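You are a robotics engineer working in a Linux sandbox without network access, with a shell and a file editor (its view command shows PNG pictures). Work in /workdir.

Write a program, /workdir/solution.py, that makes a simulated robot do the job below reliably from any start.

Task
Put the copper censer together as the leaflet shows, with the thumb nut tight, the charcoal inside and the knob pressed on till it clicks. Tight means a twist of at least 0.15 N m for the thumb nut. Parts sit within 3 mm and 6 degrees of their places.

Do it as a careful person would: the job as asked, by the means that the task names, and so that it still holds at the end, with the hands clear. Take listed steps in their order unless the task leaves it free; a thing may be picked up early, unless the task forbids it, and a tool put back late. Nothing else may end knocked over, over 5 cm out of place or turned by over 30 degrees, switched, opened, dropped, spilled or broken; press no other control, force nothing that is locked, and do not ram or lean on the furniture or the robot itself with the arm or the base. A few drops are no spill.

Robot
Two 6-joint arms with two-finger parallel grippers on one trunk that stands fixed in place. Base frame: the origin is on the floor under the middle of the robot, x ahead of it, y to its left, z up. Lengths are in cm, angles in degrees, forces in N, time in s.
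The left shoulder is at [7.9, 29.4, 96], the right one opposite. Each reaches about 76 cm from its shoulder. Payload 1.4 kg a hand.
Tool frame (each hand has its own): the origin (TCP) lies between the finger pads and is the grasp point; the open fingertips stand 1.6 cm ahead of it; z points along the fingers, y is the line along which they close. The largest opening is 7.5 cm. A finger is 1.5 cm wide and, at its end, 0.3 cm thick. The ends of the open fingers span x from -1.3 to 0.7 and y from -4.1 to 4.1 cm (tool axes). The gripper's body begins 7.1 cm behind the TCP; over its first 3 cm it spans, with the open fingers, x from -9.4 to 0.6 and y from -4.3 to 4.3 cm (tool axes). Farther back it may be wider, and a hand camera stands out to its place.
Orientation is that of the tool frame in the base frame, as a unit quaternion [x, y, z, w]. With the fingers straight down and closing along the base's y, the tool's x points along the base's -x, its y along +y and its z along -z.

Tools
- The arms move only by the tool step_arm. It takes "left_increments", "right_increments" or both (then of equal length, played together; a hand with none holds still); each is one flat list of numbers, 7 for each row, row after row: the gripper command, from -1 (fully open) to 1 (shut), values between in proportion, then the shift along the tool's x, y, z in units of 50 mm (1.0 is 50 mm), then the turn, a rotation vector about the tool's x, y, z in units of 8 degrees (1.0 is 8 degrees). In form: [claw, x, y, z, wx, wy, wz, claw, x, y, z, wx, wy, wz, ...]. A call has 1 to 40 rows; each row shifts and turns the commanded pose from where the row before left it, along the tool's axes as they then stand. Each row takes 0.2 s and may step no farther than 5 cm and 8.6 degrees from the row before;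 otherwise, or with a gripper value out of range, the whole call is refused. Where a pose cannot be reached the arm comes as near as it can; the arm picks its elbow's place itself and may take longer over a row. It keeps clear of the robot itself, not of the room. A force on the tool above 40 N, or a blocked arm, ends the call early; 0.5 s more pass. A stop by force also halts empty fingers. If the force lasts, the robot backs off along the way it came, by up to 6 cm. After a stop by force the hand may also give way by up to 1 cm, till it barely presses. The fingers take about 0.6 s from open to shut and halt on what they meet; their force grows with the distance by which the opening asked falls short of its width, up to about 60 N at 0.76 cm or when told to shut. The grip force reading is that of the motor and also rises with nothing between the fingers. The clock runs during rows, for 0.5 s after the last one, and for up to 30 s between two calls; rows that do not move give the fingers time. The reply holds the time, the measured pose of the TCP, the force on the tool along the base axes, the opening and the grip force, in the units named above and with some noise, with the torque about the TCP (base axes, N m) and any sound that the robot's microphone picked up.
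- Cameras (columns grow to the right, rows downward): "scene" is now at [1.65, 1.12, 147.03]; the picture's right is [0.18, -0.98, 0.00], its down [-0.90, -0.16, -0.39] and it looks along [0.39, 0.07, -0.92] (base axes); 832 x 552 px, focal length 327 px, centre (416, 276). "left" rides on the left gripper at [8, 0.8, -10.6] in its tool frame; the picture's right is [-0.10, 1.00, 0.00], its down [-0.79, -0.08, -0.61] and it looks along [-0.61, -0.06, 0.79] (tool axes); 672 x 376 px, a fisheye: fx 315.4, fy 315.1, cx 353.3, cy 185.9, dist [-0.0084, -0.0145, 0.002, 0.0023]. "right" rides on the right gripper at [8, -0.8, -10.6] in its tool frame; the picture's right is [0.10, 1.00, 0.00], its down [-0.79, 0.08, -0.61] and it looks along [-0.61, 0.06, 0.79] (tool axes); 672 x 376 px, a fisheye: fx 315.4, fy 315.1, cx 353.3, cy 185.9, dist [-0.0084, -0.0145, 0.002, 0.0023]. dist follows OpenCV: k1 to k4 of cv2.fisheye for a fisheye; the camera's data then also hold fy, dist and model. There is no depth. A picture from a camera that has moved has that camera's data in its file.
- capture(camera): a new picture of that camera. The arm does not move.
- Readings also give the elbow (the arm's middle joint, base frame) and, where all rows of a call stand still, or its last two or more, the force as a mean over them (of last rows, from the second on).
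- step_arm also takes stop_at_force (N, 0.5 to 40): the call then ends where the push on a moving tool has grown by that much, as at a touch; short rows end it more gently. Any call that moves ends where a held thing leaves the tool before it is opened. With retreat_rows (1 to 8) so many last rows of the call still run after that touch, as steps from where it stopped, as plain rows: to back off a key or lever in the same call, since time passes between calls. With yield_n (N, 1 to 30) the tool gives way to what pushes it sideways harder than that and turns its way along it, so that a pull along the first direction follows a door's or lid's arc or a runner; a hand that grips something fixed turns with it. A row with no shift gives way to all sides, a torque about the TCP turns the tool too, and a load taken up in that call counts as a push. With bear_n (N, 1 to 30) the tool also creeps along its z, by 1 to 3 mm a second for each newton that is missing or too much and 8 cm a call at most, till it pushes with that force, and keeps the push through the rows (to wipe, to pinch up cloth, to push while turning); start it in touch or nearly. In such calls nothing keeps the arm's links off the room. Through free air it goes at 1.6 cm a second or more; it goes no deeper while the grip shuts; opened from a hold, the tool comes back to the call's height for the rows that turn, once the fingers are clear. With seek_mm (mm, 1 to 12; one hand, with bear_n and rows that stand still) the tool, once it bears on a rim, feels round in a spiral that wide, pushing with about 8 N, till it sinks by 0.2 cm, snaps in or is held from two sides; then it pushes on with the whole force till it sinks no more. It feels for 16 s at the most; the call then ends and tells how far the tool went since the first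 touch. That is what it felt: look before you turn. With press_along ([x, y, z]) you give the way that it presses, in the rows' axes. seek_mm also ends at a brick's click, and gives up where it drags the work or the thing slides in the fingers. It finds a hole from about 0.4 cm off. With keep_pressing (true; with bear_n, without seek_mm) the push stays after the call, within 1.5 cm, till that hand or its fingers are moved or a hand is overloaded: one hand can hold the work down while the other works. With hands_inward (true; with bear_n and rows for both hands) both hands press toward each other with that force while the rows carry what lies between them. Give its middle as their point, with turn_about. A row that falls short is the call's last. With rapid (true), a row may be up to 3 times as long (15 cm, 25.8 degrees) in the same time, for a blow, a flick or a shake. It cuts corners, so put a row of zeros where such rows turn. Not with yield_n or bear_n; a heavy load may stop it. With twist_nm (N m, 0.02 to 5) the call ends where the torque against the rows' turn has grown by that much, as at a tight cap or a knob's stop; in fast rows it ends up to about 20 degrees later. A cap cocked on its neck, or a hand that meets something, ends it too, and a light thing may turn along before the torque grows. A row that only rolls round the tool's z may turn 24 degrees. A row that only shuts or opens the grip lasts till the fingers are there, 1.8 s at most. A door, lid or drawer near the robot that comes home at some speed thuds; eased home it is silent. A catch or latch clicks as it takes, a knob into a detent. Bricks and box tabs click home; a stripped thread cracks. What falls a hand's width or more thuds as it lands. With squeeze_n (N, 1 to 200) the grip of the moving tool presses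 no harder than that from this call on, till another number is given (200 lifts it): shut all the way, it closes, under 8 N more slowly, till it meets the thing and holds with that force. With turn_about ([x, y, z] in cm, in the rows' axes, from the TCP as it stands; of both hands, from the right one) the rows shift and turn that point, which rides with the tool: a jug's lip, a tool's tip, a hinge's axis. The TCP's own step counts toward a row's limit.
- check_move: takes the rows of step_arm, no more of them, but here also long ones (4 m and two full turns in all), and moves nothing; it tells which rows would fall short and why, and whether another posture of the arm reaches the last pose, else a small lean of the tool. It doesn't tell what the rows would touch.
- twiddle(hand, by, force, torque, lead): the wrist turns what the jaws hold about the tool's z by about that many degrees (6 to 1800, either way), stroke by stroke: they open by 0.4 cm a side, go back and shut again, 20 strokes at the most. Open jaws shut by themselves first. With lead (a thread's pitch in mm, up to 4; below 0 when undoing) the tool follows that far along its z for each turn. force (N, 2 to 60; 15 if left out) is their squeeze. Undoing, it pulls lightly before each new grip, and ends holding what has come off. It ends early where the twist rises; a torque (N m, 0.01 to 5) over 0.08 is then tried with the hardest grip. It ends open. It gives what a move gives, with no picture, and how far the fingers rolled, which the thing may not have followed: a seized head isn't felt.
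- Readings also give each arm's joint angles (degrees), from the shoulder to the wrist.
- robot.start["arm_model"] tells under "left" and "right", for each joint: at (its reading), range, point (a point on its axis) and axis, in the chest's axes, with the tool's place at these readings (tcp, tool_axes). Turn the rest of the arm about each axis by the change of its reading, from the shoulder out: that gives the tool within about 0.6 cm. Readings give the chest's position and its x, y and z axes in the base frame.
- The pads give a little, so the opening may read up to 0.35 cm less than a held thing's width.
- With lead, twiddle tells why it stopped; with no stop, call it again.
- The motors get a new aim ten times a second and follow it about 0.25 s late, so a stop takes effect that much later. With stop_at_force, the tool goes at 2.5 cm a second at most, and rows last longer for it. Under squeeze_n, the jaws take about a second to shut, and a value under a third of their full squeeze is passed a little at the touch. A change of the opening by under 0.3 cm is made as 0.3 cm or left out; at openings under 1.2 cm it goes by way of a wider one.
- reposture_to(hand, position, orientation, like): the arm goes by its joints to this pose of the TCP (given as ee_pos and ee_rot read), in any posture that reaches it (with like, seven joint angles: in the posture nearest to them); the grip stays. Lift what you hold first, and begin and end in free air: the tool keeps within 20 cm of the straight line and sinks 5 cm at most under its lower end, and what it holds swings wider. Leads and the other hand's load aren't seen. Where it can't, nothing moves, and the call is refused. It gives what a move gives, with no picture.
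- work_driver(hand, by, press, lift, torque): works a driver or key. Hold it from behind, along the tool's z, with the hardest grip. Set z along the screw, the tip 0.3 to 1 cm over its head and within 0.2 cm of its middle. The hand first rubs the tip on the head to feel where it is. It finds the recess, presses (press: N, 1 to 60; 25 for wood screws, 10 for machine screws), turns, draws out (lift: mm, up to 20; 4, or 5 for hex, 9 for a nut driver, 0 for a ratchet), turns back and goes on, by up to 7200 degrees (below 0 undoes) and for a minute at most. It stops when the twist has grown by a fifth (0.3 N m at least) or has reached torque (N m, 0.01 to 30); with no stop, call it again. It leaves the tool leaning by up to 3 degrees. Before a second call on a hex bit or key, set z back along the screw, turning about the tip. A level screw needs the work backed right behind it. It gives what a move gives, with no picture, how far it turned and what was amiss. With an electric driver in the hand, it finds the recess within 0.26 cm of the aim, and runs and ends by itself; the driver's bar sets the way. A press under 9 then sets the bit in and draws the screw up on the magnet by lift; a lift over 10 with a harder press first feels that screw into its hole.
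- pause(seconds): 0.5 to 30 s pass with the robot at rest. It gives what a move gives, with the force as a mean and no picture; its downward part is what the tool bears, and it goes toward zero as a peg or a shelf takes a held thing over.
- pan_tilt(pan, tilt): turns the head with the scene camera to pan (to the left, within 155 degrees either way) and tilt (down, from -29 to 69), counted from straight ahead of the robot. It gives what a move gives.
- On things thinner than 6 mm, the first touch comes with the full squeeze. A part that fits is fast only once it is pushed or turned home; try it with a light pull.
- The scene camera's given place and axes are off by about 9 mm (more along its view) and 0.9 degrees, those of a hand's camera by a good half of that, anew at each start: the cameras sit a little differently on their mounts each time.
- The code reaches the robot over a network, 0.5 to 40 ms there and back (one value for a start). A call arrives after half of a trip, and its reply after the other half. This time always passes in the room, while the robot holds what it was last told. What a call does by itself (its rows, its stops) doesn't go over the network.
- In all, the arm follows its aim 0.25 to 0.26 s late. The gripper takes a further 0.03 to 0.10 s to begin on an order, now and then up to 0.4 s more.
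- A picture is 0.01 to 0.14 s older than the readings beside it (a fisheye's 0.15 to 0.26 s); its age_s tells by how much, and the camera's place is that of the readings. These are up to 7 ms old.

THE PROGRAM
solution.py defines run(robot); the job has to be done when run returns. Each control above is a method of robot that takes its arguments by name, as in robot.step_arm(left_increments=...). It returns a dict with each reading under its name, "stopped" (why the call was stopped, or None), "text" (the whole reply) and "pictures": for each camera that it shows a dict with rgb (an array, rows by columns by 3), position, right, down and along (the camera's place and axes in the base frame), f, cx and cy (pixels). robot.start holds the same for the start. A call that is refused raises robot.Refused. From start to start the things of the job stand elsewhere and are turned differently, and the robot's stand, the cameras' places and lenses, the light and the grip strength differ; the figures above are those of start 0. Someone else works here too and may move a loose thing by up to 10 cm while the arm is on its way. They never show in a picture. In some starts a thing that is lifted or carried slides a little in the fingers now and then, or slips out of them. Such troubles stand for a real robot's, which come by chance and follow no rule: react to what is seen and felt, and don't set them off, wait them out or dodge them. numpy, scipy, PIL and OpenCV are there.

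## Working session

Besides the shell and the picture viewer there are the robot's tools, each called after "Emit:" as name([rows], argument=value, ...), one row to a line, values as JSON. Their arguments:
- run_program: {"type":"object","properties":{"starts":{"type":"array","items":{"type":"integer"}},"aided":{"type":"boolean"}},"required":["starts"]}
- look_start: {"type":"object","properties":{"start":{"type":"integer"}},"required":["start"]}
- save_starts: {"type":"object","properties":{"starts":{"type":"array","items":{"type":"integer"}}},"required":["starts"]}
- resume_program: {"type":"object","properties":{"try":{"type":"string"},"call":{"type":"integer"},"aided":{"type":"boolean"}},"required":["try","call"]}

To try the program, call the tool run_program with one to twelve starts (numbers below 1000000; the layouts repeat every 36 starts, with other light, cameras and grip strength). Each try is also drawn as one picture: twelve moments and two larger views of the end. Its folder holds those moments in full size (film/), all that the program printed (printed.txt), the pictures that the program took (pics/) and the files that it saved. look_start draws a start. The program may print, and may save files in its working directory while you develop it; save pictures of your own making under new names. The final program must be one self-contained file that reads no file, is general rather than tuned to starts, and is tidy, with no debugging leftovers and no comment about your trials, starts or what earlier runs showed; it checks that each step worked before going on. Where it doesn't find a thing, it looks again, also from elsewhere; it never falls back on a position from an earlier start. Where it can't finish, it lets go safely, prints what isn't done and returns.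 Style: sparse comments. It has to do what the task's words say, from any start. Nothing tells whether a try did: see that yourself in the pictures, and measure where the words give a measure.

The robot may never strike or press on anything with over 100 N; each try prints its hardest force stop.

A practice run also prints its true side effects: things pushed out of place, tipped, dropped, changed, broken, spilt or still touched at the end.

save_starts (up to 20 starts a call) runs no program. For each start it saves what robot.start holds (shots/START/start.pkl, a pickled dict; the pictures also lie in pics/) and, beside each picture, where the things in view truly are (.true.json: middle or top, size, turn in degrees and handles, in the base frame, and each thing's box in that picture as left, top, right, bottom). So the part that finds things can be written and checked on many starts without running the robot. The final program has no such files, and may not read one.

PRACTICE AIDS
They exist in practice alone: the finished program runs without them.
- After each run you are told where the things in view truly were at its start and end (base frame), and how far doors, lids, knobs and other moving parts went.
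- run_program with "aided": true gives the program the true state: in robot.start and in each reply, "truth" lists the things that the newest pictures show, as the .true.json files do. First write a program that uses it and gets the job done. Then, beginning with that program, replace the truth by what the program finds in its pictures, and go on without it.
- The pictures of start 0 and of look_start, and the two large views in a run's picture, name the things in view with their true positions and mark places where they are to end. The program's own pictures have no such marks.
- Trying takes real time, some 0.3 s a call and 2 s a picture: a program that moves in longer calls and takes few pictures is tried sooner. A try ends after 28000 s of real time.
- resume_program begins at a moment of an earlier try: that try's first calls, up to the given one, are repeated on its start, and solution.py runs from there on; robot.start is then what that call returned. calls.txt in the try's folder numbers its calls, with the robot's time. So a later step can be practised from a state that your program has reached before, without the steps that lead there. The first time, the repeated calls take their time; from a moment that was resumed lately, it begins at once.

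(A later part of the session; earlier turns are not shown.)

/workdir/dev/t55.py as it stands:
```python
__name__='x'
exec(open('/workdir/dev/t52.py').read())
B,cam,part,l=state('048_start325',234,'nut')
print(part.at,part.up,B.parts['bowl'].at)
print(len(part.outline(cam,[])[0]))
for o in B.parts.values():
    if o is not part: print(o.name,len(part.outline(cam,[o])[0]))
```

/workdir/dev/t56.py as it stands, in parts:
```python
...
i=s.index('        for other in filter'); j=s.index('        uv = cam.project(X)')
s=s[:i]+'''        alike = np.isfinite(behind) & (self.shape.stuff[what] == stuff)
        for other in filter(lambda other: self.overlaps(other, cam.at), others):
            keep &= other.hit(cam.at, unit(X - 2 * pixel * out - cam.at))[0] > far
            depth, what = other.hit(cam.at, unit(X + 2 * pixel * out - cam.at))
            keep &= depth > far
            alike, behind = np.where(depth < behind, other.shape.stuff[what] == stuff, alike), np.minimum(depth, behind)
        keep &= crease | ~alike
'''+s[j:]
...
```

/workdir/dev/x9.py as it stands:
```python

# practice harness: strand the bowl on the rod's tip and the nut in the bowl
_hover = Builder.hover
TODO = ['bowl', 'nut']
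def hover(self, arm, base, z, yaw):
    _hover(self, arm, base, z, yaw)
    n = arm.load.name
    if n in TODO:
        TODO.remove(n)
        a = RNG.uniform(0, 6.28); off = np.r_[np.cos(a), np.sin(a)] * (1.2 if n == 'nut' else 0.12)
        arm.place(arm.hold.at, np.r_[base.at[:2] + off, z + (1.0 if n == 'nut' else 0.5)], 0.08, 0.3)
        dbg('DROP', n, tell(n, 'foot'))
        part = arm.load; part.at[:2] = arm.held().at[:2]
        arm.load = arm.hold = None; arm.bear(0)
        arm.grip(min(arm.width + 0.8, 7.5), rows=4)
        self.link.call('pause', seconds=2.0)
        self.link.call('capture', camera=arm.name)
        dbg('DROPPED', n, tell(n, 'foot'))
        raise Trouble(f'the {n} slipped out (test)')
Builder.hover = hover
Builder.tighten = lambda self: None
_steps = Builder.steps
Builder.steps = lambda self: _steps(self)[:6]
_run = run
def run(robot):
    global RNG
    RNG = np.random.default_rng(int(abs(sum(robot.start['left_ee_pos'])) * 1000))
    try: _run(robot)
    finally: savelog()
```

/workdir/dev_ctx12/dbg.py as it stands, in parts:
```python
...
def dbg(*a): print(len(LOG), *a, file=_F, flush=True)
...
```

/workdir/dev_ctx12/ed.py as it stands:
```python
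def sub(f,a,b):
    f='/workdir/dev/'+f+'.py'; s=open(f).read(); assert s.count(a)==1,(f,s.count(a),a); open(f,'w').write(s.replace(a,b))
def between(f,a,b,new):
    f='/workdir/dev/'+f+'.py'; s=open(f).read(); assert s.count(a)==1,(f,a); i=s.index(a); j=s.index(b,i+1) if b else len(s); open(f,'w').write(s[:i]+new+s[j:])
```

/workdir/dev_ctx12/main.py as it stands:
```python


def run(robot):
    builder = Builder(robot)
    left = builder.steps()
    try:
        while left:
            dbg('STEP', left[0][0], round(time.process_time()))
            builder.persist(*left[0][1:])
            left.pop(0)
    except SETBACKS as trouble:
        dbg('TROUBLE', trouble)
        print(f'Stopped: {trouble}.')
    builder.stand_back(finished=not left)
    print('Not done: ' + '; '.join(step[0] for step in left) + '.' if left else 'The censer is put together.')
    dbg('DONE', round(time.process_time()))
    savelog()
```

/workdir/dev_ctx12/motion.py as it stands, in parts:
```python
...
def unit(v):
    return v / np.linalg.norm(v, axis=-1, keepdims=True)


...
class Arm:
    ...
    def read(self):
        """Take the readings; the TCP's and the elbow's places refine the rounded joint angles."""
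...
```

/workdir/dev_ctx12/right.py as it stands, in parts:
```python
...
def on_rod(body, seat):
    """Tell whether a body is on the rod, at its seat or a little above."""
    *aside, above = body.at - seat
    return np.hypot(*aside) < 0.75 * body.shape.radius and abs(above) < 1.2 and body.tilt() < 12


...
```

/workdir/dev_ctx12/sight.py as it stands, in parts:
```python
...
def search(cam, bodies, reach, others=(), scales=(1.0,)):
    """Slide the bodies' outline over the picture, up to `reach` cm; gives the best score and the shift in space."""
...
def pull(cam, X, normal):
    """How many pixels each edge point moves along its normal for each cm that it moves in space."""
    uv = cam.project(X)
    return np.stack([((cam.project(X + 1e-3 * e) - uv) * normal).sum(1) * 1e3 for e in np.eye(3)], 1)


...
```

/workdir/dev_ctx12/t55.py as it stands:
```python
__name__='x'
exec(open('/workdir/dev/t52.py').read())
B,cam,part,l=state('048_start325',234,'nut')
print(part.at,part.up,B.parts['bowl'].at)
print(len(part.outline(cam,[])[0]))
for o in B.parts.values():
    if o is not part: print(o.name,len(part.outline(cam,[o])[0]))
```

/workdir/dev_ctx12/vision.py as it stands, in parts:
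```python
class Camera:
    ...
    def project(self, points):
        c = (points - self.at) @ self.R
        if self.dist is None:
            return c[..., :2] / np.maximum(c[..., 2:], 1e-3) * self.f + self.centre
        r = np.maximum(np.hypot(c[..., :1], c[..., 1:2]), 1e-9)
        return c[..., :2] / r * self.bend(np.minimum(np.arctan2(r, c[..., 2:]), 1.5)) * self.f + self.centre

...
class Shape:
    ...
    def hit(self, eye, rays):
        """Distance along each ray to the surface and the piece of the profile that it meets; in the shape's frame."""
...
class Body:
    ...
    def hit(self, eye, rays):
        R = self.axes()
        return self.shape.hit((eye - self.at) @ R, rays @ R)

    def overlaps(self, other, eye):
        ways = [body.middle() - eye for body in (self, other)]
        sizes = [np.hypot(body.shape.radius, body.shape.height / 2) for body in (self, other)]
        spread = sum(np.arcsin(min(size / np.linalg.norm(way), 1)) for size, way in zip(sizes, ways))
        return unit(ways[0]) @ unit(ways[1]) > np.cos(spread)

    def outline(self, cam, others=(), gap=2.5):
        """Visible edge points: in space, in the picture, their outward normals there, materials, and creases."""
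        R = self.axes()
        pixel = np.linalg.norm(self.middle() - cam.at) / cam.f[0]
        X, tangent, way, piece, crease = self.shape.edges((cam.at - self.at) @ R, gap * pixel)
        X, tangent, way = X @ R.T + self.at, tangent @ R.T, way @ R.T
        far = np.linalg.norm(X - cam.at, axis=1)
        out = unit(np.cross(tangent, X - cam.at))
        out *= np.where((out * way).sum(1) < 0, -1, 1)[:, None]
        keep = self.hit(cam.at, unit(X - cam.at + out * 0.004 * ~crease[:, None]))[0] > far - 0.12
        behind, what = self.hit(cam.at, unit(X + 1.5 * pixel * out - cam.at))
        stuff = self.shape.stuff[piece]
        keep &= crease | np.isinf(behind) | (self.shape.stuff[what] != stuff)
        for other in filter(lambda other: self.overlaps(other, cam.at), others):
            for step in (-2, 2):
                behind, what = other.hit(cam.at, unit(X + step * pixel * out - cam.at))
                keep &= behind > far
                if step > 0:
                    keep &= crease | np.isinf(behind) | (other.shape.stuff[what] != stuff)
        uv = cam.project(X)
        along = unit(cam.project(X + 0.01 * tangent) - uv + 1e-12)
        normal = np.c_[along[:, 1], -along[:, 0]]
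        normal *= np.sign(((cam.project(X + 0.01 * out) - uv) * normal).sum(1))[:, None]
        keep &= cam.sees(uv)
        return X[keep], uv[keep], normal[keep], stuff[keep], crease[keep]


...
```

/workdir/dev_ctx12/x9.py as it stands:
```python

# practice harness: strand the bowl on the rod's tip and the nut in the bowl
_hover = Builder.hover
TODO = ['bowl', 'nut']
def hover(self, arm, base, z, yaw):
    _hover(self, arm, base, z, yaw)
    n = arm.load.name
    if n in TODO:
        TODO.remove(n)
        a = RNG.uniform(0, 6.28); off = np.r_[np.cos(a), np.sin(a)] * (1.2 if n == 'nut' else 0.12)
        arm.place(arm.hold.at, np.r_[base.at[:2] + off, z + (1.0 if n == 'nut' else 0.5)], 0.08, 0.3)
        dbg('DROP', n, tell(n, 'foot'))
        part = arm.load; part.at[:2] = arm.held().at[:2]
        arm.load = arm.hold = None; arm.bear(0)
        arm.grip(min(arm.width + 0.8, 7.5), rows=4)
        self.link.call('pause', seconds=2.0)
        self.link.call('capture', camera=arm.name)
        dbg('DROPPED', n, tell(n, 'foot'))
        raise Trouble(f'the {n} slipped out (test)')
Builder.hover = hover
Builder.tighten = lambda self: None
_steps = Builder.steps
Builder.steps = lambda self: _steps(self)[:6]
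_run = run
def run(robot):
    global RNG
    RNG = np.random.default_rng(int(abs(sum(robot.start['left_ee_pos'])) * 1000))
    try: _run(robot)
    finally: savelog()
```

```bash
cd /workdir; python3 - <<'E'
exec(open('dev/ed.py').read())
between('vision',"        keep &= crease | np.isinf(behind) | (self.shape.stuff[what] != stuff)\n","        uv = cam.project(X)\n",
'''        alike = np.isfinite(behind) & (self.shape.stuff[what] == stuff)
        for other in filter(lambda other: self.overlaps(other, cam.at), others):
            depth, what = other.hit(cam.at, unit(X + 2 * pixel * out - cam.at))
            keep &= np.minimum(depth, other.hit(cam.at, unit(X - 2 * pixel * out - cam.at))[0]) > far
            alike, behind = np.where(depth < behind, other.shape.stuff[what] == stuff, alike), np.minimum(depth, behind)
        keep &= crease | ~alike
''')
sub('right',"and abs(above) < 1.2 and","and -0.5 < above < 1.2 and")
E
sed -i "s/TODO = \['bowl', 'nut'\]/TODO = ['nut']/" dev/x9.py
python3 dev/t55.py; ./build.sh main.py x9.py
```

```text
[42.71  3.67 82.63] [ 0.17 -0.08  0.98] [41.65  4.35 80.67]
96
foot 95
stem 96
dish 27
bowl 96
pan 96
disc 96
lid 96
knob 96
```

Emit:
run_program(starts=[325,326,327,328,329,330,331,324], aided=true)

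```text
start 325: the program ran to its end; ended at 504 s after 291 calls; force stops 0; side effects: none; picture: runs/049_start325/film.png
truly, at the start (base frame, cm): onyx censer foot middle [47.8, 1.7, 78.7], turned -133.0 degrees; turned stem middle [35.6, 10.2, 76.0], turned -147.0 degrees; brass ash dish middle [39.8, 26.3, 74.6], turned -175.0 degrees; copper bowl middle [49.9, 18.0, 76.5], turned 3.0 degrees; iron fire pan middle [39.6, -17.8, 75.6], turned 17.0 degrees; charcoal disc middle [58.7, -10.5, 74.6], turned 128.0 degrees; pierced lid middle [61.9, -27.8, 77.2], turned 167.0 degrees; thumb nut middle [48.6, -10.8, 74.7], turned 46.0 degrees; wooden knob middle [36.4, 20.2, 75.2], turned 100.0 degrees
truly, at the end (base frame, cm): onyx censer foot middle [39.2, 1.1, 78.7], turned -140.0 degrees; copper bowl middle [39.2, 1.0, 83.2], turned -28.0 degrees; iron fire pan middle [39.6, -17.8, 75.6], turned 17.0 degrees; charcoal disc middle [58.7, -10.5, 74.6], turned 128.0 degrees; pierced lid middle [61.9, -27.8, 77.2], turned 167.0 degrees; thumb nut middle [39.2, 1.1, 83.8], turned -115.0 degrees; wooden knob middle [36.4, 20.2, 75.2], turned 100.0 degrees
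Looking again: the nut slipped out (test).
The censer is put together.

start 326: the program ran to its end; ended at 561 s after 310 calls; force stops 0; side effects: none; picture: runs/049_start326/film.png
truly, at the start (base frame, cm): onyx censer foot middle [48.2, -11.9, 78.7], turned 51.0 degrees; turned stem middle [53.5, 9.9, 76.0], turned 176.0 degrees; brass ash dish middle [36.4, 22.3, 74.6], turned -167.0 degrees; copper bowl middle [49.0, 21.4, 76.5], turned -156.0 degrees; iron fire pan middle [36.0, -33.2, 75.6], turned -20.0 degrees; charcoal disc middle [36.3, -16.2, 74.6], turned -68.0 degrees; pierced lid middle [51.8, -31.0, 77.2], turned -161.0 degrees; thumb nut middle [34.3, 12.8, 74.7], turned -27.0 degrees; wooden knob middle [45.7, 2.3, 75.2], turned -45.0 degrees
truly, at the end (base frame, cm): onyx censer foot middle [48.2, -12.0, 78.7], turned 50.0 degrees; turned stem middle [48.3, -12.0, 78.4], turned 132.0 degrees; brass ash dish middle [48.3, -12.0, 81.0], turned 141.0 degrees; copper bowl middle [48.2, -12.0, 83.2], turned 146.0 degrees; iron fire pan middle [36.0, -33.2, 75.6], turned -20.0 degrees; charcoal disc middle [36.3, -16.2, 74.6], turned -68.0 degrees; pierced lid middle [51.8, -31.0, 77.2], turned -161.0 degrees; thumb nut middle [48.2, -12.0, 83.8], turned 18.0 degrees; wooden knob middle [45.7, 2.3, 75.2], turned -45.0 degrees
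Looking again: the nut slipped out (test).
The censer is put together.

start 327: the program ran to its end; ended at 492 s after 278 calls; force stops 0; side effects: none; picture: runs/049_start327/film.png
truly, at the start (base frame, cm): onyx censer foot middle [36.1, -10.6, 78.7], turned -33.0 degrees; turned stem middle [32.2, 4.8, 76.0], turned 16.0 degrees; brass ash dish middle [34.1, 18.5, 74.6], turned 113.0 degrees; copper bowl middle [51.1, -4.7, 76.5], turned 179.0 degrees; iron fire pan middle [30.3, -26.3, 75.6], turned -91.0 degrees; charcoal disc middle [56.6, -30.5, 74.6], turned 24.0 degrees; pierced lid middle [31.5, -36.9, 77.2], turned 177.0 degrees; thumb nut middle [41.9, 12.6, 74.7], turned 119.0 degrees; wooden knob middle [53.5, 6.0, 75.2], turned 177.0 degrees; leaflet middle [67.7, -0.2, 87.3], turned -91.0 degrees
truly, at the end (base frame, cm): onyx censer foot middle [38.2, -3.3, 78.7], turned -26.0 degrees; turned stem middle [38.2, -3.2, 78.4], turned 13.0 degrees; copper bowl middle [38.2, -3.3, 83.2], turned -170.0 degrees; iron fire pan middle [30.3, -26.3, 75.6], turned -91.0 degrees; charcoal disc middle [56.6, -30.5, 74.6], turned 24.0 degrees; pierced lid middle [31.5, -36.9, 77.2], turned 177.0 degrees; thumb nut middle [38.2, -3.3, 83.8], turned 1.0 degrees; wooden knob middle [53.5, 6.0, 75.2], turned 177.0 degrees
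Looking again: the nut slipped out (test).
The censer is put together.

start 328: the program ran to its end; ended at 621 s after 353 calls; force stops 0; side effects: none; picture: runs/049_start328/film.png
truly, at the start (base frame, cm): onyx censer foot middle [54.3, 2.7, 78.7], turned 172.0 degrees; turned stem middle [38.9, 24.7, 76.0], turned 72.0 degrees; brass ash dish middle [42.4, 13.0, 74.6], turned -45.0 degrees; copper bowl middle [52.1, 31.0, 76.5], turned -42.0 degrees; iron fire pan middle [36.9, -12.9, 75.6], turned -149.0 degrees; charcoal disc middle [37.8, 2.9, 74.6], turned -87.0 degrees; pierced lid middle [48.9, -14.8, 77.2], turned 85.0 degrees; thumb nut middle [58.0, -29.7, 74.7], turned 32.0 degrees; wooden knob middle [51.3, 13.8, 75.2], turned -55.0 degrees
truly, at the end (base frame, cm): onyx censer foot middle [39.6, -4.7, 78.7], turned 155.0 degrees; turned stem middle [39.6, -4.7, 78.4], turned 32.0 degrees; brass ash dish middle [39.6, -4.7, 81.0], turned -69.0 degrees; copper bowl middle [39.6, -4.7, 83.2], turned -96.0 degrees; iron fire pan middle [37.0, -20.8, 75.6], turned -162.0 degrees; charcoal disc middle [46.6, 7.2, 74.6], turned -98.0 degrees; pierced lid middle [48.9, -14.8, 77.2], turned 85.0 degrees; thumb nut middle [39.6, -4.7, 83.8], turned -140.0 degrees; wooden knob middle [51.3, 13.8, 75.2], turned -55.0 degrees
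Looking again: the charcoal is not where it was.
Looking again: the nut slipped out (test).
The censer is put together.

start 329: the program ran to its end; ended at 742 s after 364 calls; force stops 0; side effects: none; picture: runs/049_start329/film.png
truly, at the start (base frame, cm): onyx censer foot middle [52.0, -3.7, 78.7], turned -25.0 degrees; turned stem middle [53.7, 12.3, 76.0], turned 73.0 degrees; brass ash dish middle [37.8, 16.8, 74.6], turned 8.0 degrees; copper bowl middle [57.0, 22.9, 76.5], turned -151.0 degrees; iron fire pan middle [56.6, -31.0, 75.6], turned 55.0 degrees; charcoal disc middle [40.7, -32.7, 74.6], turned -111.0 degrees; pierced lid middle [46.1, -21.3, 77.2], turned -88.0 degrees; thumb nut middle [35.4, -3.4, 74.7], turned -102.0 degrees; wooden knob middle [36.0, 8.6, 75.2], turned -144.0 degrees; leaflet middle [72.0, -8.4, 87.3], turned -90.0 degrees
truly, at the end (base frame, cm): onyx censer foot middle [42.0, -3.9, 78.7], turned -18.0 degrees; turned stem middle [42.0, -3.9, 78.4], turned 50.0 degrees; brass ash dish middle [42.0, -3.8, 81.0], turned -15.0 degrees; copper bowl middle [42.0, -3.9, 83.2], turned 169.0 degrees; iron fire pan middle [56.6, -31.0, 75.6], turned 55.0 degrees; charcoal disc middle [40.7, -32.7, 74.6], turned -111.0 degrees; pierced lid middle [46.1, -21.3, 77.2], turned -88.0 degrees; thumb nut middle [42.0, -3.9, 83.8], turned -81.0 degrees; wooden knob middle [36.0, 8.6, 75.2], turned -144.0 degrees
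Looking again: the nut slipped out (test).
Looking again: the thumb nut is not where it was.
Looking again: the thumb nut has fallen over and cannot be stood up.
Looking again: the thumb nut has fallen over and cannot be stood up.
The censer is put together.

start 330: the program ran to its end; ended at 1217 s after 489 calls; force stops 0; side effects: censer bowl on the floor; picture: runs/049_start330/film.png
truly, at the start (base frame, cm): onyx censer foot middle [50.1, -5.1, 78.7], turned -104.0 degrees; turned stem middle [48.4, 13.4, 76.0], turned -133.0 degrees; brass ash dish middle [42.6, 23.4, 74.6], turned 171.0 degrees; copper bowl middle [63.2, 22.2, 76.5], turned -176.0 degrees; iron fire pan middle [39.7, -22.4, 75.6], turned 150.0 degrees; charcoal disc middle [49.1, -35.8, 74.6], turned 26.0 degrees; pierced lid middle [53.8, -21.3, 77.2], turned -90.0 degrees; thumb nut middle [44.8, 7.3, 74.7], turned -31.0 degrees; wooden knob middle [39.6, 2.3, 75.2], turned 10.0 degrees; leaflet middle [73.0, -6.7, 87.3], turned -90.0 degrees
truly, at the end (base frame, cm): onyx censer foot middle [44.1, -7.7, 78.7], turned -103.0 degrees; turned stem middle [44.1, -7.8, 78.4], turned -153.0 degrees; brass ash dish middle [44.1, -7.7, 81.0], turned 135.0 degrees; iron fire pan middle [39.7, -22.4, 75.6], turned 150.0 degrees; charcoal disc middle [49.1, -35.8, 74.6], turned 26.0 degrees; pierced lid middle [53.8, -21.3, 77.2], turned -90.0 degrees; thumb nut middle [44.8, 7.3, 74.7], turned -31.0 degrees; wooden knob middle [39.6, 2.3, 75.2], turned 10.0 degrees
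Looking again: the bowl slipped out of the fingers.
Looking again: cannot find the bowl.
Looking again: cannot find the bowl.
Looking again: cannot find the bowl.
Looking again: cannot find the bowl.
Looking again: cannot find the bowl.
Looking again: cannot find the bowl.
Looking again: cannot find the bowl.
Looking again: cannot find the bowl.
Stopped: cannot find the bowl.
Not done: put the bowl on the rod; screw the thumb nut on tight.

start 331: the program ran to its end; ended at 624 s after 381 calls; force stops 0; side effects: none; picture: runs/049_start331/film.png
truly, at the start (base frame, cm): onyx censer foot middle [56.4, -22.4, 78.7], turned -162.0 degrees; turned stem middle [45.3, 4.9, 76.0], turned 86.0 degrees; brass ash dish middle [46.7, 20.2, 74.6], turned 101.0 degrees; copper bowl middle [62.3, 6.2, 76.5], turned -88.0 degrees; iron fire pan middle [65.1, -3.7, 75.6], turned 3.0 degrees; charcoal disc middle [54.3, -38.7, 74.6], turned 136.0 degrees; pierced lid middle [49.1, -5.2, 77.2], turned 107.0 degrees; thumb nut middle [48.5, 11.6, 74.7], turned -19.0 degrees; wooden knob middle [56.2, 16.1, 75.2], turned -5.0 degrees
truly, at the end (base frame, cm): onyx censer foot middle [48.1, -15.9, 78.7], turned -152.0 degrees; turned stem middle [48.1, -15.8, 78.4], turned 61.0 degrees; brass ash dish middle [48.2, -15.9, 81.0], turned 60.0 degrees; copper bowl middle [48.1, -15.8, 83.2], turned -129.0 degrees; iron fire pan middle [65.1, -3.7, 75.6], turned 3.0 degrees; charcoal disc middle [54.3, -38.7, 74.6], turned 136.0 degrees; pierced lid middle [47.3, -32.6, 77.2], turned 74.0 degrees; thumb nut middle [48.1, -15.9, 83.8], turned -159.0 degrees; wooden knob middle [56.2, 16.1, 75.2], turned -5.0 degrees
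Looking again: the nut slipped out (test).
The censer is put together.

start 324: the program ran to its end; ended at 540 s after 314 calls; force stops 0; side effects: none; picture: runs/049_start324/film.png
truly, at the start (base frame, cm): onyx censer foot middle [55.6, 14.9, 78.7], turned 86.0 degrees; turned stem middle [44.8, 19.5, 76.0], turned -1.0 degrees; brass ash dish middle [36.1, 17.7, 74.6], turned 154.0 degrees; copper bowl middle [45.1, 30.5, 76.5], turned 70.0 degrees; iron fire pan middle [39.6, -17.7, 75.6], turned 86.0 degrees; charcoal disc middle [35.7, -3.3, 74.6], turned 47.0 degrees; pierced lid middle [52.1, -9.7, 77.2], turned -58.0 degrees; thumb nut middle [40.6, -11.6, 74.7], turned -116.0 degrees; wooden knob middle [39.8, 5.0, 75.2], turned 122.0 degrees
truly, at the end (base frame, cm): onyx censer foot middle [43.3, 8.9, 78.7], turned 73.0 degrees; turned stem middle [43.3, 8.9, 78.4], turned -15.0 degrees; copper bowl middle [43.3, 8.9, 83.2], turned 37.0 degrees; iron fire pan middle [39.6, -17.7, 75.6], turned 86.0 degrees; charcoal disc middle [35.7, -3.3, 74.6], turned 47.0 degrees; pierced lid middle [52.1, -9.7, 77.2], turned -58.0 degrees; thumb nut middle [43.3, 8.9, 83.8], turned 136.0 degrees; wooden knob middle [35.2, 27.9, 75.2], turned 153.0 degrees
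Looking again: the nut slipped out (test).
The censer is put together.
```

```bash
cd /workdir; grep -n -B22 -A4 "left the tool" runs/049_start330/dbg.txt | grep -v -e search -e " fit " | cut -c1-260; grep " bounds " runs/049_start330/dbg.txt
```

```text
396-173    at [-0.6   0.12 -1.06] [ 0.35  1.41 -0.2 ] sag [-0.15 -0.67 -0.5   0.23 -0.18 -0.01]
399-175 LOOK left p [64.12 27.05 83.58] shift [ 1.07  0.24 -0.86] twist [ 4.   -0.58  1.71] bowl[1.13 0.19] 
402-178 LOOK left p [64.35 27.57 81.14] shift [ 1.06  0.24 -0.82] twist [ 3.97 -0.67  1.77] bowl[1.15 0.21] 
405-181 LOOK left p [64.47 27.23 78.86] shift [ 1.07  0.33 -0.84] twist [ 3.72 -0.83  1.87] bowl[ 1.11 -0.1 ] 
406-181    miss [0.01 0.44 0.02]
407-182       nudge [-0.   -1.46] -> [-0.15 -0.53] stiff [0.85 0.97]
408-183       nudge [-0.   -0.53] -> [-0.18 -0.07] stiff [0.85 0.96]
409-184       dip -0.21030266096241235 aim-q 1.3872515105180128 sag -0.6578294836980143 play 2.099711831245755
410-184    miss [-0.12 -0.01 -0.22]
411-185    width 0.63 moved [-0.08 -0.01 -0.19]
412-186    lift [ 0.34 -0.    0.96] [-0.19 -1.09 -0.73 -0.25 -0.41  0.13]
413-188    hold 0.22 0.54 [ 0.18  0.14 -0.12] [ 0.69 -1.25 -0.08]
414-188    hold again 0.85 [ 0.3   0.05 -0.08] [ 2.07 -1.23 -0.88]
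416-188 LOOK left p [64.66 26.77 81.61] shift [ 1.07  0.33 -0.84] twist [ 3.72 -0.83  1.87]  held bowl at [64.37 22.18 76.84] up [-3.19 -1.03] tilt 3.4/3 err [ 1.13 -0.07  0.42] rel-foot est [19.57 31.07] err [0.43 1.13]
417-188 travel left [57.33 26.25 80.66] z 88.65514997299421 margin 0.3 22
418:189   ! step_arm stopped in row 6 (left hand): the held thing left the tool; the commanded pose is now the measured one {'heard': 'thud'}
419-189 RETRY the bowl slipped out of the fingers
420-193 travel left [ 20.  50. 100.] z 91.15971068545562 margin 7.2 20
421-194    at [-0.02 -0.01  0.36] [ 0.37 -0.7   0.15] sag [ 0.03  0.07 -0.24 -0.05  0.01  0.1 ]
422-196    still foot 0.9631691575050354
11 bounds (np.float64(32.39358234119412), array([-39.27,  27.04]), array([ 64.89, -29.02,  18.98])) [-1.61 -0.3   0.  ]
```

View /workdir/runs/049_start330/film.png

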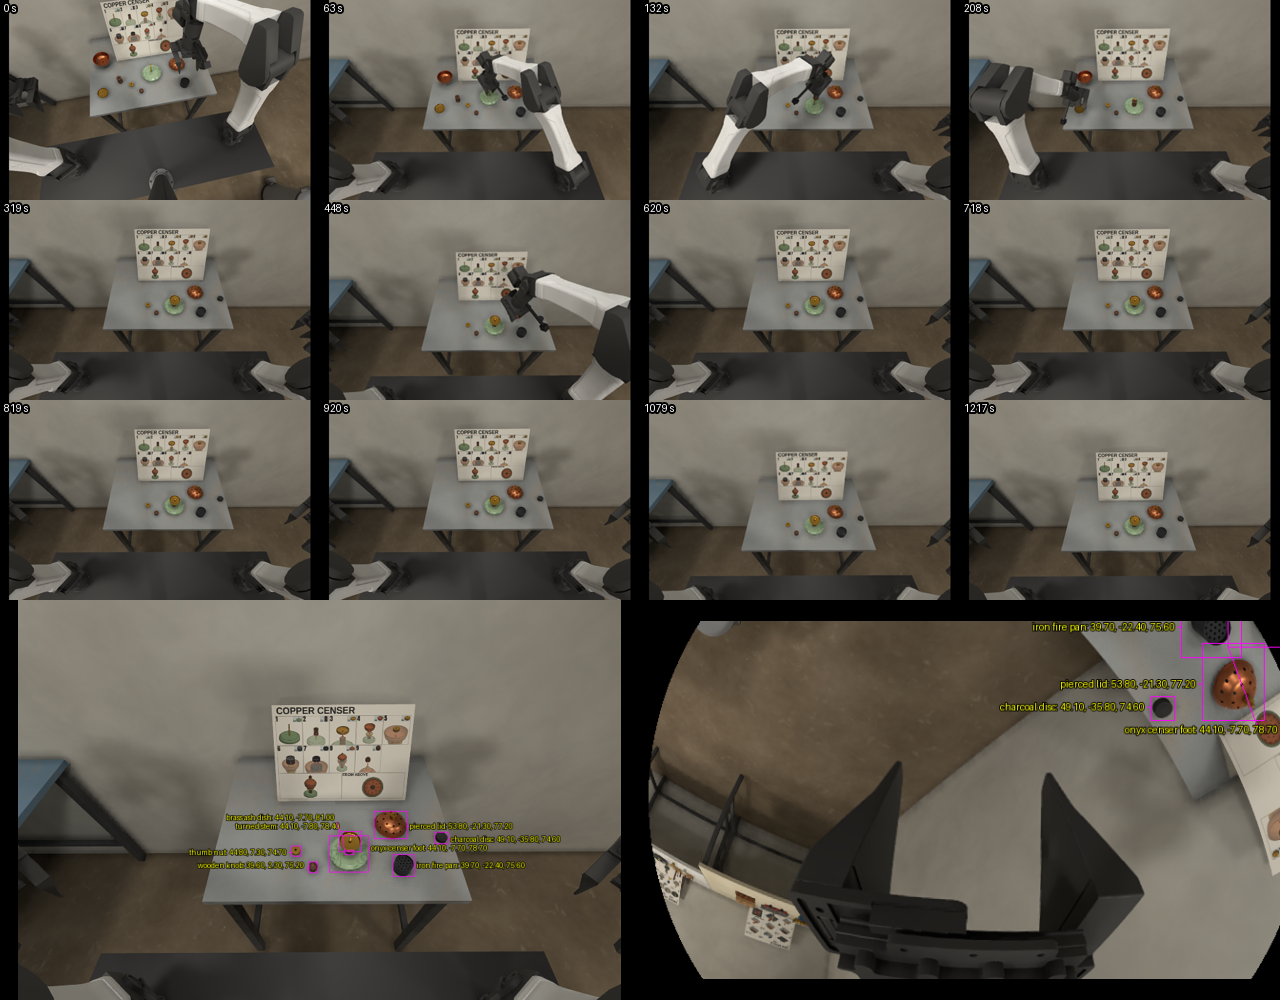

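```bash
cd /workdir; cat > dev/t57.py <<'E'
import glob,re,numpy as np,collections
rows=[]
for f in sorted(glob.glob('runs/04[0479]_*/dbg.txt')):
    held=None
    for l in open(f):
        if ' LOOK ' in l:
            m=re.search(r'p \[(.*?)\].* held (\w+) at \[(.*?)\]',l)
            held=m and (m[2],np.array(m[1].split(),float),np.array(m[3].split(),float))
        elif ' travel ' in l and held:
            m=re.search(r'\[(.*?)\] z (\S+) margin (\S+)',l); p=np.array(m[1].split(),float); z=float(m[2])
            rows.append((f[5:17],l.split()[0],held[0],p[2]-held[1][2],z-max(p[2],held[1][2]),np.linalg.norm((p-held[1])[:2]),float(m[3]),held[2][2]-74)); held=None
tab=[r for r in rows if r[3]<3]; cen=[r for r in rows if r[3]>=3]
print(len(tab),len(cen),len(set(r[0] for r in rows)))
print('table',np.histogram([r[4] for r in tab],[-9,1,3,5,7,9,13,30])[0])
print('censer',np.histogram([r[4] for r in cen],[-19,1,3,5,7,9,13,30])[0])
for r in tab:
    if r[4]>5: print(r[:3],np.round(r[3:],1))
E
python3 dev/t57.py | head -70
```

```text
117 414 44
table [33 36 18 16  7  5  2]
censer [375  37   1   0   0   0   0]
('040_start261', '154', 'bowl') [-0.8 11.3 26.9  1.1  2.7]
('040_start262', '459', 'lid') [-1.4  6.6 26.1  1.   3.4]
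('040_start265', '60', 'disc') [-0.1  7.9 22.7  0.7  2.1]
('040_start266', '29', 'dish') [ 0.1  9.9 22.7  0.5  1.9]
('040_start266', '354', 'pan') [-1.7 16.3 51.5  0.4  3.7]
('044_start276', '211', 'nut') [-1.   5.  22.7  0.2  3. ]
('044_start276', '441', 'disc') [ 0.5  7.5 37.1  1.4  1.5]
('044_start276', '578', 'lid') [ 0.3  5.7 28.5  0.5  1.7]
('044_start278', '24', 'knob') [ 0.1  7.9 22.   0.1  2. ]
('044_start280', '483', 'knob') [-0.4 11.6  9.1  0.5  2.4]
('044_start281', '62', 'stem') [-1.1  6.9 47.7  0.8  3.1]
('044_start282', '25', 'dish') [ 0.1  5.9 24.1  1.9  1.9]
('047_start314', '24', 'knob') [ 0.1  9.9 23.1  0.7  1.9]
('047_start315', '181', 'dish') [-4.6  5.4 27.   1.7 10.3]
('047_start316', '136', 'dish') [-2.2  7.8 26.3  0.7  6.8]
('047_start316', '438', 'pan') [-0.7  5.3 16.4  0.5  2.8]
('047_start316', '604', 'knob') [-1.5 16.5 11.7  0.4  3.5]
('047_start317', '63', 'stem') [-0.8  7.2 48.8  0.5  2.8]
('047_start317', '221', 'bowl') [ 0.   7.9 28.2  1.6  7.9]
('047_start318', '25', 'dish') [ 0.1  5.9 24.   2.   1.9]
('049_start324', '263', 'nut') [-8.2  5.7 18.   1.7 10.2]
('049_start325', '237', 'nut') [-8.2  5.8 29.4  1.5 10.2]
('049_start326', '264', 'nut') [-8.7  5.3 15.8  1.2 10.7]
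('049_start327', '233', 'nut') [-8.2  5.8 17.9  1.5 10.2]
('049_start328', '73', 'foot') [-1.5  6.5 16.2  1.6  3.5]
('049_start328', '306', 'nut') [-8.5  5.5 24.4  1.7 10.5]
('049_start329', '316', 'nut') [-9.   5.  15.5  1.5 11. ]
('049_start330', '188', 'bowl') [-1.   7.   7.3  0.3  2.8]
('049_start331', '25', 'lid') [-0.4  9.6 27.4  0.7  2.4]
('049_start331', '335', 'nut') [-8.5  5.5 16.1  1.5 10.6]
```

```bash
cd /workdir; python3 final.py; python3 dev/lint.py; cp solution.py final_v2.py
```

```text
2163 lines; longest 120
undefined names set()
self attrs undefined set()
unused set()
caught unused locals {'z', 'base'}
unused consts set()
```

Emit:
run_program(starts=[332,333,334,335,336,337,338,339,340,341,342,343])

```text
start 332: the program ran to its end; ended at 941 s after 503 calls; force stops 0; side effects: none; picture: runs/050_start332/film.png
truly, at the start (base frame, cm): onyx censer foot middle [51.3, -1.2, 78.7], turned -175.0 degrees; turned stem middle [30.9, -11.2, 76.0], turned -48.0 degrees; brass ash dish middle [33.9, 10.5, 74.6], turned -70.0 degrees; copper bowl middle [50.9, 16.7, 76.5], turned -59.0 degrees; iron fire pan middle [38.1, -0.5, 75.6], turned 131.0 degrees; charcoal disc middle [32.0, -32.1, 74.6], turned 46.0 degrees; pierced lid middle [44.7, -26.1, 77.2], turned 169.0 degrees; thumb nut middle [32.3, -20.2, 74.7], turned 64.0 degrees; wooden knob middle [46.5, -16.9, 75.2], turned -45.0 degrees; leaflet middle [69.5, -5.9, 87.3], turned -90.0 degrees
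truly, at the end (base frame, cm): onyx censer foot middle [39.9, -1.2, 78.7], turned -44.0 degrees; copper bowl middle [39.9, -1.1, 83.2], turned 39.0 degrees; iron fire pan middle [39.9, -1.1, 84.1], turned 131.0 degrees; charcoal disc middle [40.0, -1.1, 85.8], turned 116.0 degrees; pierced lid middle [39.9, -1.1, 88.3], turned -156.0 degrees; thumb nut middle [39.9, -1.2, 83.2], turned 164.0 degrees; wooden knob middle [39.9, -1.1, 91.9], turned -23.0 degrees
The censer is put together.

start 333: the program ran to its end; ended at 930 s after 503 calls; force stops 0; side effects: none; picture: runs/050_start333/film.png
truly, at the start (base frame, cm): onyx censer foot middle [49.9, 10.2, 78.7], turned -91.0 degrees; turned stem middle [46.6, -2.2, 76.0], turned -91.0 degrees; brass ash dish middle [36.4, 3.0, 74.6], turned -36.0 degrees; copper bowl middle [38.0, 23.1, 76.5], turned 170.0 degrees; iron fire pan middle [27.9, -20.5, 75.6], turned 130.0 degrees; charcoal disc middle [33.1, -7.7, 74.6], turned 91.0 degrees; pierced lid middle [48.0, -23.1, 77.2], turned 159.0 degrees; thumb nut middle [29.0, -0.9, 74.7], turned 51.0 degrees; wooden knob middle [37.2, 13.3, 75.2], turned -41.0 degrees; leaflet middle [68.7, -2.4, 87.3], turned -87.0 degrees
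truly, at the end (base frame, cm): onyx censer foot middle [48.2, 17.2, 78.7], turned -160.0 degrees; turned stem middle [48.2, 17.1, 78.4], turned -146.0 degrees; copper bowl middle [48.2, 17.1, 83.2], turned 84.0 degrees; iron fire pan middle [48.2, 17.1, 84.1], turned -171.0 degrees; charcoal disc middle [48.1, 17.0, 85.8], turned 130.0 degrees; pierced lid middle [48.3, 17.2, 88.3], turned -141.0 degrees; wooden knob middle [48.3, 17.2, 91.9], turned -3.0 degrees
The censer is put together.

start 334: the program ran to its end; ended at 901 s after 485 calls; force stops 0; side effects: none; picture: runs/050_start334/film.png
truly, at the start (base frame, cm): onyx censer foot middle [46.2, -14.4, 78.7], turned -93.0 degrees; turned stem middle [43.5, 7.4, 76.0], turned 87.0 degrees; brass ash dish middle [45.4, 20.5, 74.6], turned 41.0 degrees; copper bowl middle [60.2, 17.1, 76.5], turned 40.0 degrees; iron fire pan middle [55.3, -26.6, 75.6], turned -98.0 degrees; charcoal disc middle [52.9, -37.2, 74.6], turned -119.0 degrees; pierced lid middle [59.2, -0.2, 77.2], turned -85.0 degrees; thumb nut middle [45.0, -29.0, 74.7], turned -25.0 degrees; wooden knob middle [48.7, -0.6, 75.2], turned -148.0 degrees
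truly, at the end (base frame, cm): onyx censer foot middle [45.4, -15.4, 78.7], turned 17.0 degrees; turned stem middle [45.4, -15.4, 78.4], turned 174.0 degrees; brass ash dish middle [45.4, -15.4, 81.0], turned 105.0 degrees; copper bowl middle [45.4, -15.4, 83.2], turned 104.0 degrees; iron fire pan middle [45.4, -15.4, 84.1], turned -82.0 degrees; pierced lid middle [45.4, -15.4, 88.3], turned -82.0 degrees; thumb nut middle [45.4, -15.4, 83.2], turned 63.0 degrees; wooden knob middle [45.4, -15.4, 91.9], turned -162.0 degrees
The censer is put together.

start 335: the program ran to its end; ended at 1083 s after 598 calls; force stops 0; side effects: none; picture: runs/050_start335/film.png
truly, at the start (base frame, cm): onyx censer foot middle [53.3, 6.6, 78.7], turned -128.0 degrees; turned stem middle [38.9, 7.2, 76.0], turned 59.0 degrees; brass ash dish middle [41.9, 26.1, 74.6], turned 163.0 degrees; copper bowl middle [56.6, 23.0, 76.5], turned 78.0 degrees; iron fire pan middle [52.5, -11.2, 75.6], turned -97.0 degrees; charcoal disc middle [40.2, -17.3, 74.6], turned 37.0 degrees; pierced lid middle [65.3, -25.0, 77.2], turned -91.0 degrees; thumb nut middle [49.3, -33.8, 74.7], turned -109.0 degrees; wooden knob middle [39.4, -1.0, 75.2], turned 77.0 degrees
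truly, at the end (base frame, cm): onyx censer foot middle [46.4, 16.9, 78.7], turned 96.0 degrees; turned stem middle [46.4, 17.0, 78.4], turned -70.0 degrees; copper bowl middle [46.4, 16.9, 83.2], turned -80.0 degrees; charcoal disc middle [46.4, 16.8, 85.8], turned 67.0 degrees; pierced lid middle [46.5, 17.0, 88.3], turned -47.0 degrees; wooden knob middle [46.5, 17.0, 91.9], turned 102.0 degrees
The censer is put together.

start 336: the program ran to its end; ended at 894 s after 475 calls; force stops 0; side effects: none; picture: runs/050_start336/film.png
truly, at the start (base frame, cm): onyx censer foot middle [54.4, 3.5, 78.7], turned -171.0 degrees; turned stem middle [55.0, 19.2, 76.0], turned 9.0 degrees; brass ash dish middle [40.0, 19.6, 74.6], turned -54.0 degrees; copper bowl middle [61.3, 30.7, 76.5], turned -152.0 degrees; iron fire pan middle [37.6, -15.2, 75.6], turned 75.0 degrees; charcoal disc middle [42.7, -21.6, 74.6], turned 87.0 degrees; pierced lid middle [54.0, -15.6, 77.2], turned -175.0 degrees; thumb nut middle [35.0, -7.8, 74.7], turned -95.0 degrees; wooden knob middle [51.5, 14.1, 75.2], turned 69.0 degrees
truly, at the end (base frame, cm): onyx censer foot middle [43.1, 6.6, 78.7], turned -51.0 degrees; turned stem middle [43.1, 6.6, 78.4], turned 111.0 degrees; copper bowl middle [43.1, 6.6, 83.2], turned -65.0 degrees; iron fire pan middle [43.1, 6.7, 84.1], turned 96.0 degrees; charcoal disc middle [43.2, 6.7, 85.8], turned 119.0 degrees; pierced lid middle [43.1, 6.6, 88.3], turned -148.0 degrees; wooden knob middle [43.1, 6.6, 91.9], turned 55.0 degrees
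The censer is put together.

start 337: the program ran to its end; ended at 1084 s after 561 calls; force stops 0; side effects: none; picture: runs/050_start337/film.png
truly, at the start (base frame, cm): onyx censer foot middle [48.5, 12.6, 78.7], turned -169.0 degrees; turned stem middle [40.7, 1.6, 76.0], turned 36.0 degrees; brass ash dish middle [35.8, 19.0, 74.6], turned -98.0 degrees; copper bowl middle [47.6, 27.3, 76.5], turned 77.0 degrees; iron fire pan middle [39.8, -23.5, 75.6], turned 108.0 degrees; charcoal disc middle [57.1, -2.3, 74.6], turned 3.0 degrees; pierced lid middle [53.4, -11.4, 77.2], turned 171.0 degrees; thumb nut middle [34.7, -4.1, 74.7], turned 26.0 degrees; wooden knob middle [57.1, 22.3, 75.2], turned 19.0 degrees; leaflet middle [72.2, 9.6, 87.3], turned -91.0 degrees
truly, at the end (base frame, cm): onyx censer foot middle [42.7, 10.6, 78.7], turned -109.0 degrees; turned stem middle [42.7, 10.6, 78.4], turned 109.0 degrees; copper bowl middle [42.7, 10.6, 83.2], turned 116.0 degrees; iron fire pan middle [42.8, 10.7, 84.1], turned 144.0 degrees; charcoal disc middle [42.8, 10.6, 85.8], turned 49.0 degrees; pierced lid middle [42.8, 10.6, 88.3], turned -163.0 degrees; wooden knob middle [42.8, 10.6, 91.9], turned -1.0 degrees
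The censer is put together.

start 338: the program ran to its end; ended at 961 s after 519 calls; force stops 0; side effects: none; picture: runs/050_start338/film.png
truly, at the start (base frame, cm): onyx censer foot middle [50.2, 6.7, 78.7], turned -98.0 degrees; turned stem middle [35.8, 22.9, 76.0], turned 13.0 degrees; brass ash dish middle [36.8, 1.7, 74.6], turned -157.0 degrees; copper bowl middle [46.1, 26.7, 76.5], turned -21.0 degrees; iron fire pan middle [64.1, -20.2, 75.6], turned 33.0 degrees; charcoal disc middle [35.3, -15.9, 74.6], turned -50.0 degrees; pierced lid middle [45.7, -19.2, 77.2], turned 95.0 degrees; thumb nut middle [51.9, -7.4, 74.7], turned -47.0 degrees; wooden knob middle [37.1, 13.4, 75.2], turned 58.0 degrees; leaflet middle [68.4, 16.5, 87.3], turned -92.0 degrees
truly, at the end (base frame, cm): onyx censer foot middle [38.0, -3.0, 78.7], turned -7.0 degrees; copper bowl middle [38.1, -3.0, 83.2], turned 49.0 degrees; iron fire pan middle [38.1, -3.0, 84.1], turned 49.0 degrees; charcoal disc middle [38.1, -3.1, 85.8], turned -38.0 degrees; pierced lid middle [38.1, -2.9, 88.3], turned 120.0 degrees; wooden knob middle [38.1, -2.9, 91.9], turned 41.0 degrees
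The censer is put together.

start 339: the program ran to its end; ended at 990 s after 571 calls; force stops 0; side effects: none; picture: runs/050_start339/film.png
truly, at the start (base frame, cm): onyx censer foot middle [50.3, 1.1, 78.7], turned -95.0 degrees; turned stem middle [56.2, 32.4, 76.0], turned 10.0 degrees; brass ash dish middle [35.2, 15.0, 74.6], turned 116.0 degrees; copper bowl middle [47.8, 23.2, 76.5], turned -175.0 degrees; iron fire pan middle [39.8, -27.8, 75.6], turned -38.0 degrees; charcoal disc middle [49.4, -14.7, 74.6], turned -8.0 degrees; pierced lid middle [64.2, -30.5, 77.2], turned -69.0 degrees; thumb nut middle [55.5, 12.9, 74.7], turned 93.0 degrees; wooden knob middle [39.5, 23.3, 75.2], turned 100.0 degrees
truly, at the end (base frame, cm): onyx censer foot middle [42.2, 5.7, 78.7], turned 171.0 degrees; turned stem middle [42.2, 5.7, 78.4], turned -118.0 degrees; copper bowl middle [42.2, 5.7, 83.2], turned 64.0 degrees; charcoal disc middle [42.2, 5.8, 85.8], turned 15.0 degrees; pierced lid middle [42.1, 5.6, 88.3], turned -25.0 degrees; wooden knob middle [42.1, 5.6, 91.9], turned 77.0 degrees
The censer is put together.

start 340: the program ran to its end; ended at 1078 s after 596 calls; force stops 0; side effects: none; picture: runs/050_start340/film.png
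truly, at the start (base frame, cm): onyx censer foot middle [59.1, -6.9, 78.7], turned 6.0 degrees; turned stem middle [41.9, 2.5, 76.0], turned -1.0 degrees; brass ash dish middle [39.7, 16.2, 74.6], turned 74.0 degrees; copper bowl middle [51.7, 6.9, 76.5], turned 17.0 degrees; iron fire pan middle [43.6, -8.0, 75.6], turned 50.0 degrees; charcoal disc middle [40.4, -29.2, 74.6], turned -14.0 degrees; pierced lid middle [62.1, -23.4, 77.2], turned 1.0 degrees; thumb nut middle [51.3, -20.6, 74.7], turned 174.0 degrees; wooden knob middle [57.4, 20.2, 75.2], turned -90.0 degrees
truly, at the end (base frame, cm): onyx censer foot middle [43.3, -10.4, 78.7], turned -84.0 degrees; turned stem middle [43.3, -10.4, 78.4], turned -106.0 degrees; brass ash dish middle [43.3, -10.4, 81.0], turned -30.0 degrees; copper bowl middle [43.2, -10.4, 83.2], turned 28.0 degrees; pierced lid middle [43.2, -10.4, 88.3], turned 22.0 degrees; wooden knob middle [43.2, -10.4, 91.9], turned -136.0 degrees
The censer is put together.

start 341: the program ran to its end; ended at 991 s after 553 calls; force stops 0; side effects: none; picture: runs/050_start341/film.png
truly, at the start (base frame, cm): onyx censer foot middle [51.2, -1.7, 78.7], turned 1.0 degrees; turned stem middle [55.5, 18.2, 76.0], turned 128.0 degrees; brass ash dish middle [37.8, 8.6, 74.6], turned -134.0 degrees; copper bowl middle [31.1, 26.1, 76.5], turned 119.0 degrees; iron fire pan middle [38.8, -15.0, 75.6], turned -48.0 degrees; charcoal disc middle [34.6, -22.6, 74.6], turned 86.0 degrees; pierced lid middle [52.2, -15.6, 77.2], turned -77.0 degrees; thumb nut middle [31.5, -10.2, 74.7], turned 25.0 degrees; wooden knob middle [45.3, 17.1, 75.2], turned -35.0 degrees; leaflet middle [69.7, 7.4, 87.3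], turned -89.0 degrees
truly, at the end (base frame, cm): onyx censer foot middle [38.8, 0.7, 78.7], turned 150.0 degrees; copper bowl middle [38.8, 0.7, 83.2], turned -136.0 degrees; iron fire pan middle [38.7, 0.6, 84.1], turned -31.0 degrees; charcoal disc middle [38.9, 0.6, 85.8], turned 114.0 degrees; pierced lid middle [38.9, 0.7, 88.3], turned -54.0 degrees; wooden knob middle [38.9, 0.7, 91.9], turned -58.0 degrees
The censer is put together.

start 342: the program ran to its end; ended at 1262 s after 726 calls; force stops 0; side effects: none; picture: runs/050_start342/film.png
truly, at the start (base frame, cm): onyx censer foot middle [50.5, 9.8, 78.7], turned 6.0 degrees; turned stem middle [50.8, 30.3, 76.0], turned 57.0 degrees; brass ash dish middle [36.8, 5.2, 74.6], turned 91.0 degrees; copper bowl middle [39.8, 28.2, 76.5], turned 172.0 degrees; iron fire pan middle [56.2, -23.2, 75.6], turned -93.0 degrees; charcoal disc middle [34.0, -2.4, 74.6], turned 9.0 degrees; pierced lid middle [50.2, -9.2, 77.2], turned 152.0 degrees; thumb nut middle [38.1, -14.9, 74.7], turned 92.0 degrees; wooden knob middle [36.2, 19.1, 75.2], turned 39.0 degrees; leaflet middle [69.2, 6.0, 87.3], turned -90.0 degrees
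truly, at the end (base frame, cm): onyx censer foot middle [45.8, 4.3, 78.7], turned -79.0 degrees; turned stem middle [45.8, 4.3, 78.4], turned -55.0 degrees; copper bowl middle [45.8, 4.2, 83.2], turned 58.0 degrees; iron fire pan middle [45.9, 4.3, 84.1], turned -65.0 degrees; charcoal disc middle [45.8, 4.2, 85.8], turned 23.0 degrees; pierced lid middle [45.7, 4.3, 88.3], turned 166.0 degrees; wooden knob middle [45.7, 4.3, 91.9], turned 26.0 degrees
Looking again: the ash dish is not where it was.
The censer is put together.

start 343: the program ran to its end; ended at 1118 s after 610 calls; force stops 0; side effects: none; picture: runs/050_start343/film.png
truly, at the start (base frame, cm): onyx censer foot middle [52.5, -8.2, 78.7], turned 16.0 degrees; turned stem middle [42.1, -10.0, 76.0], turned -168.0 degrees; brass ash dish middle [34.2, 10.2, 74.6], turned 166.0 degrees; copper bowl middle [43.5, 25.8, 76.5], turned -133.0 degrees; iron fire pan middle [42.9, -26.7, 75.6], turned -112.0 degrees; charcoal disc middle [36.1, -35.8, 74.6], turned 44.0 degrees; pierced lid middle [53.2, -26.6, 77.2], turned -1.0 degrees; thumb nut middle [52.6, 2.2, 74.7], turned -75.0 degrees; wooden knob middle [52.8, 7.6, 75.2], turned -164.0 degrees
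truly, at the end (base frame, cm): onyx censer foot middle [37.6, 0.2, 78.7], turned 137.0 degrees; copper bowl middle [37.6, 0.2, 83.2], turned -69.0 degrees; iron fire pan middle [37.6, 0.1, 84.1], turned -75.0 degrees; charcoal disc middle [37.6, 0.1, 85.8], turned 100.0 degrees; pierced lid middle [37.7, 0.2, 88.3], turned 39.0 degrees; wooden knob middle [37.7, 0.2, 91.9], turned 179.0 degrees
Looking again: the bowl slipped out of the fingers.
Looking again: the bowl slipped out of the fingers.
The censer is put together.
```

```bash
cd /workdir; ls runs/050_start340 runs/050_start340/film; tail -12 runs/050_start340/calls.txt | cut -c1-250; for d in runs/050*; do echo $d $(grep -c -i -e snap -e click $d/calls.txt) $(ls $d/pics/*.png | wc -l); done
```

```text
runs/050_start340:
calls.txt
film
film.png
pics
printed.txt
solution.py

runs/050_start340/film:
00_0s.png
01_36s.png
02_80s.png
03_120s.png
04_171s.png
05_241s.png
06_378s.png
07_526s.png
08_689s.png
09_805s.png
10_941s.png
11_1078s.png
585 1059.4 s pause
586 1059.5 s capture
587 1061.5 s step_arm
588 1062.8 s step_arm
589 1064.0 s step_arm
590 1065.9 s step_arm
591 1067.1 s step_arm
592 1068.6 s step_arm
593 1070.8 s step_arm
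594 1071.7 s step_arm
595 1073.2 s step_arm
596 1078.4 s step_arm
runs/050_start332 0 96
runs/050_start333 0 97
runs/050_start334 0 101
runs/050_start335 0 120
runs/050_start336 0 91
runs/050_start337 0 103
runs/050_start338 0 105
runs/050_start339 0 108
runs/050_start340 0 107
runs/050_start341 0 105
runs/050_start342 0 141
runs/050_start343 0 114
```

```bash
cd /workdir; cat > dev/t58.py <<'E'
import sys,glob,cv2,numpy as np
# for each start of a run: the last hand picture with the bowl open (most black in the middle) is hard to pick -> show film frames 9..11 cropped + last hand picture
rows=[]
for d in sorted(glob.glob(f'/workdir/runs/{sys.argv[1]}_*')):
    fs=sorted((f for f in glob.glob(d+'/pics/*.png') if 'scene' not in f),key=lambda f:int(f.split('/')[-1].split('_')[0]))
    best=None
    for f in fs[-45:-5]:
        im=cv2.imread(f)[::-1,::-1]; c=im[215:330,250:390].astype(float)
        ring=im[150:376,170:470].astype(float)
        s=(c.mean(2)<55).mean()*((ring[...,2]>1.4*ring[...,0]+10).mean()>0.25)
        if s>0.12: best=f
    tiles=[]
    for f in (best or fs[-20],fs[-1]):
        im=cv2.imread(f)[::-1,::-1][110:376,160:480]; im=(255*(im/255)**.7).astype(np.uint8).copy()
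        cv2.putText(im,d[-3:]+' '+f.split('/')[-1][:3],(3,14),0,.5,(0,255,255),1); tiles.append(im)
    rows.append(np.hstack(tiles))
while len(rows)%3: rows.append(rows[0]*0)
cv2.imwrite('/workdir/pics/m1.png',np.vstack([np.hstack(rows[i:i+3]) for i in range(0,len(rows),3)]))
E
python3 dev/t58.py 050
```

```text
(no output)
```

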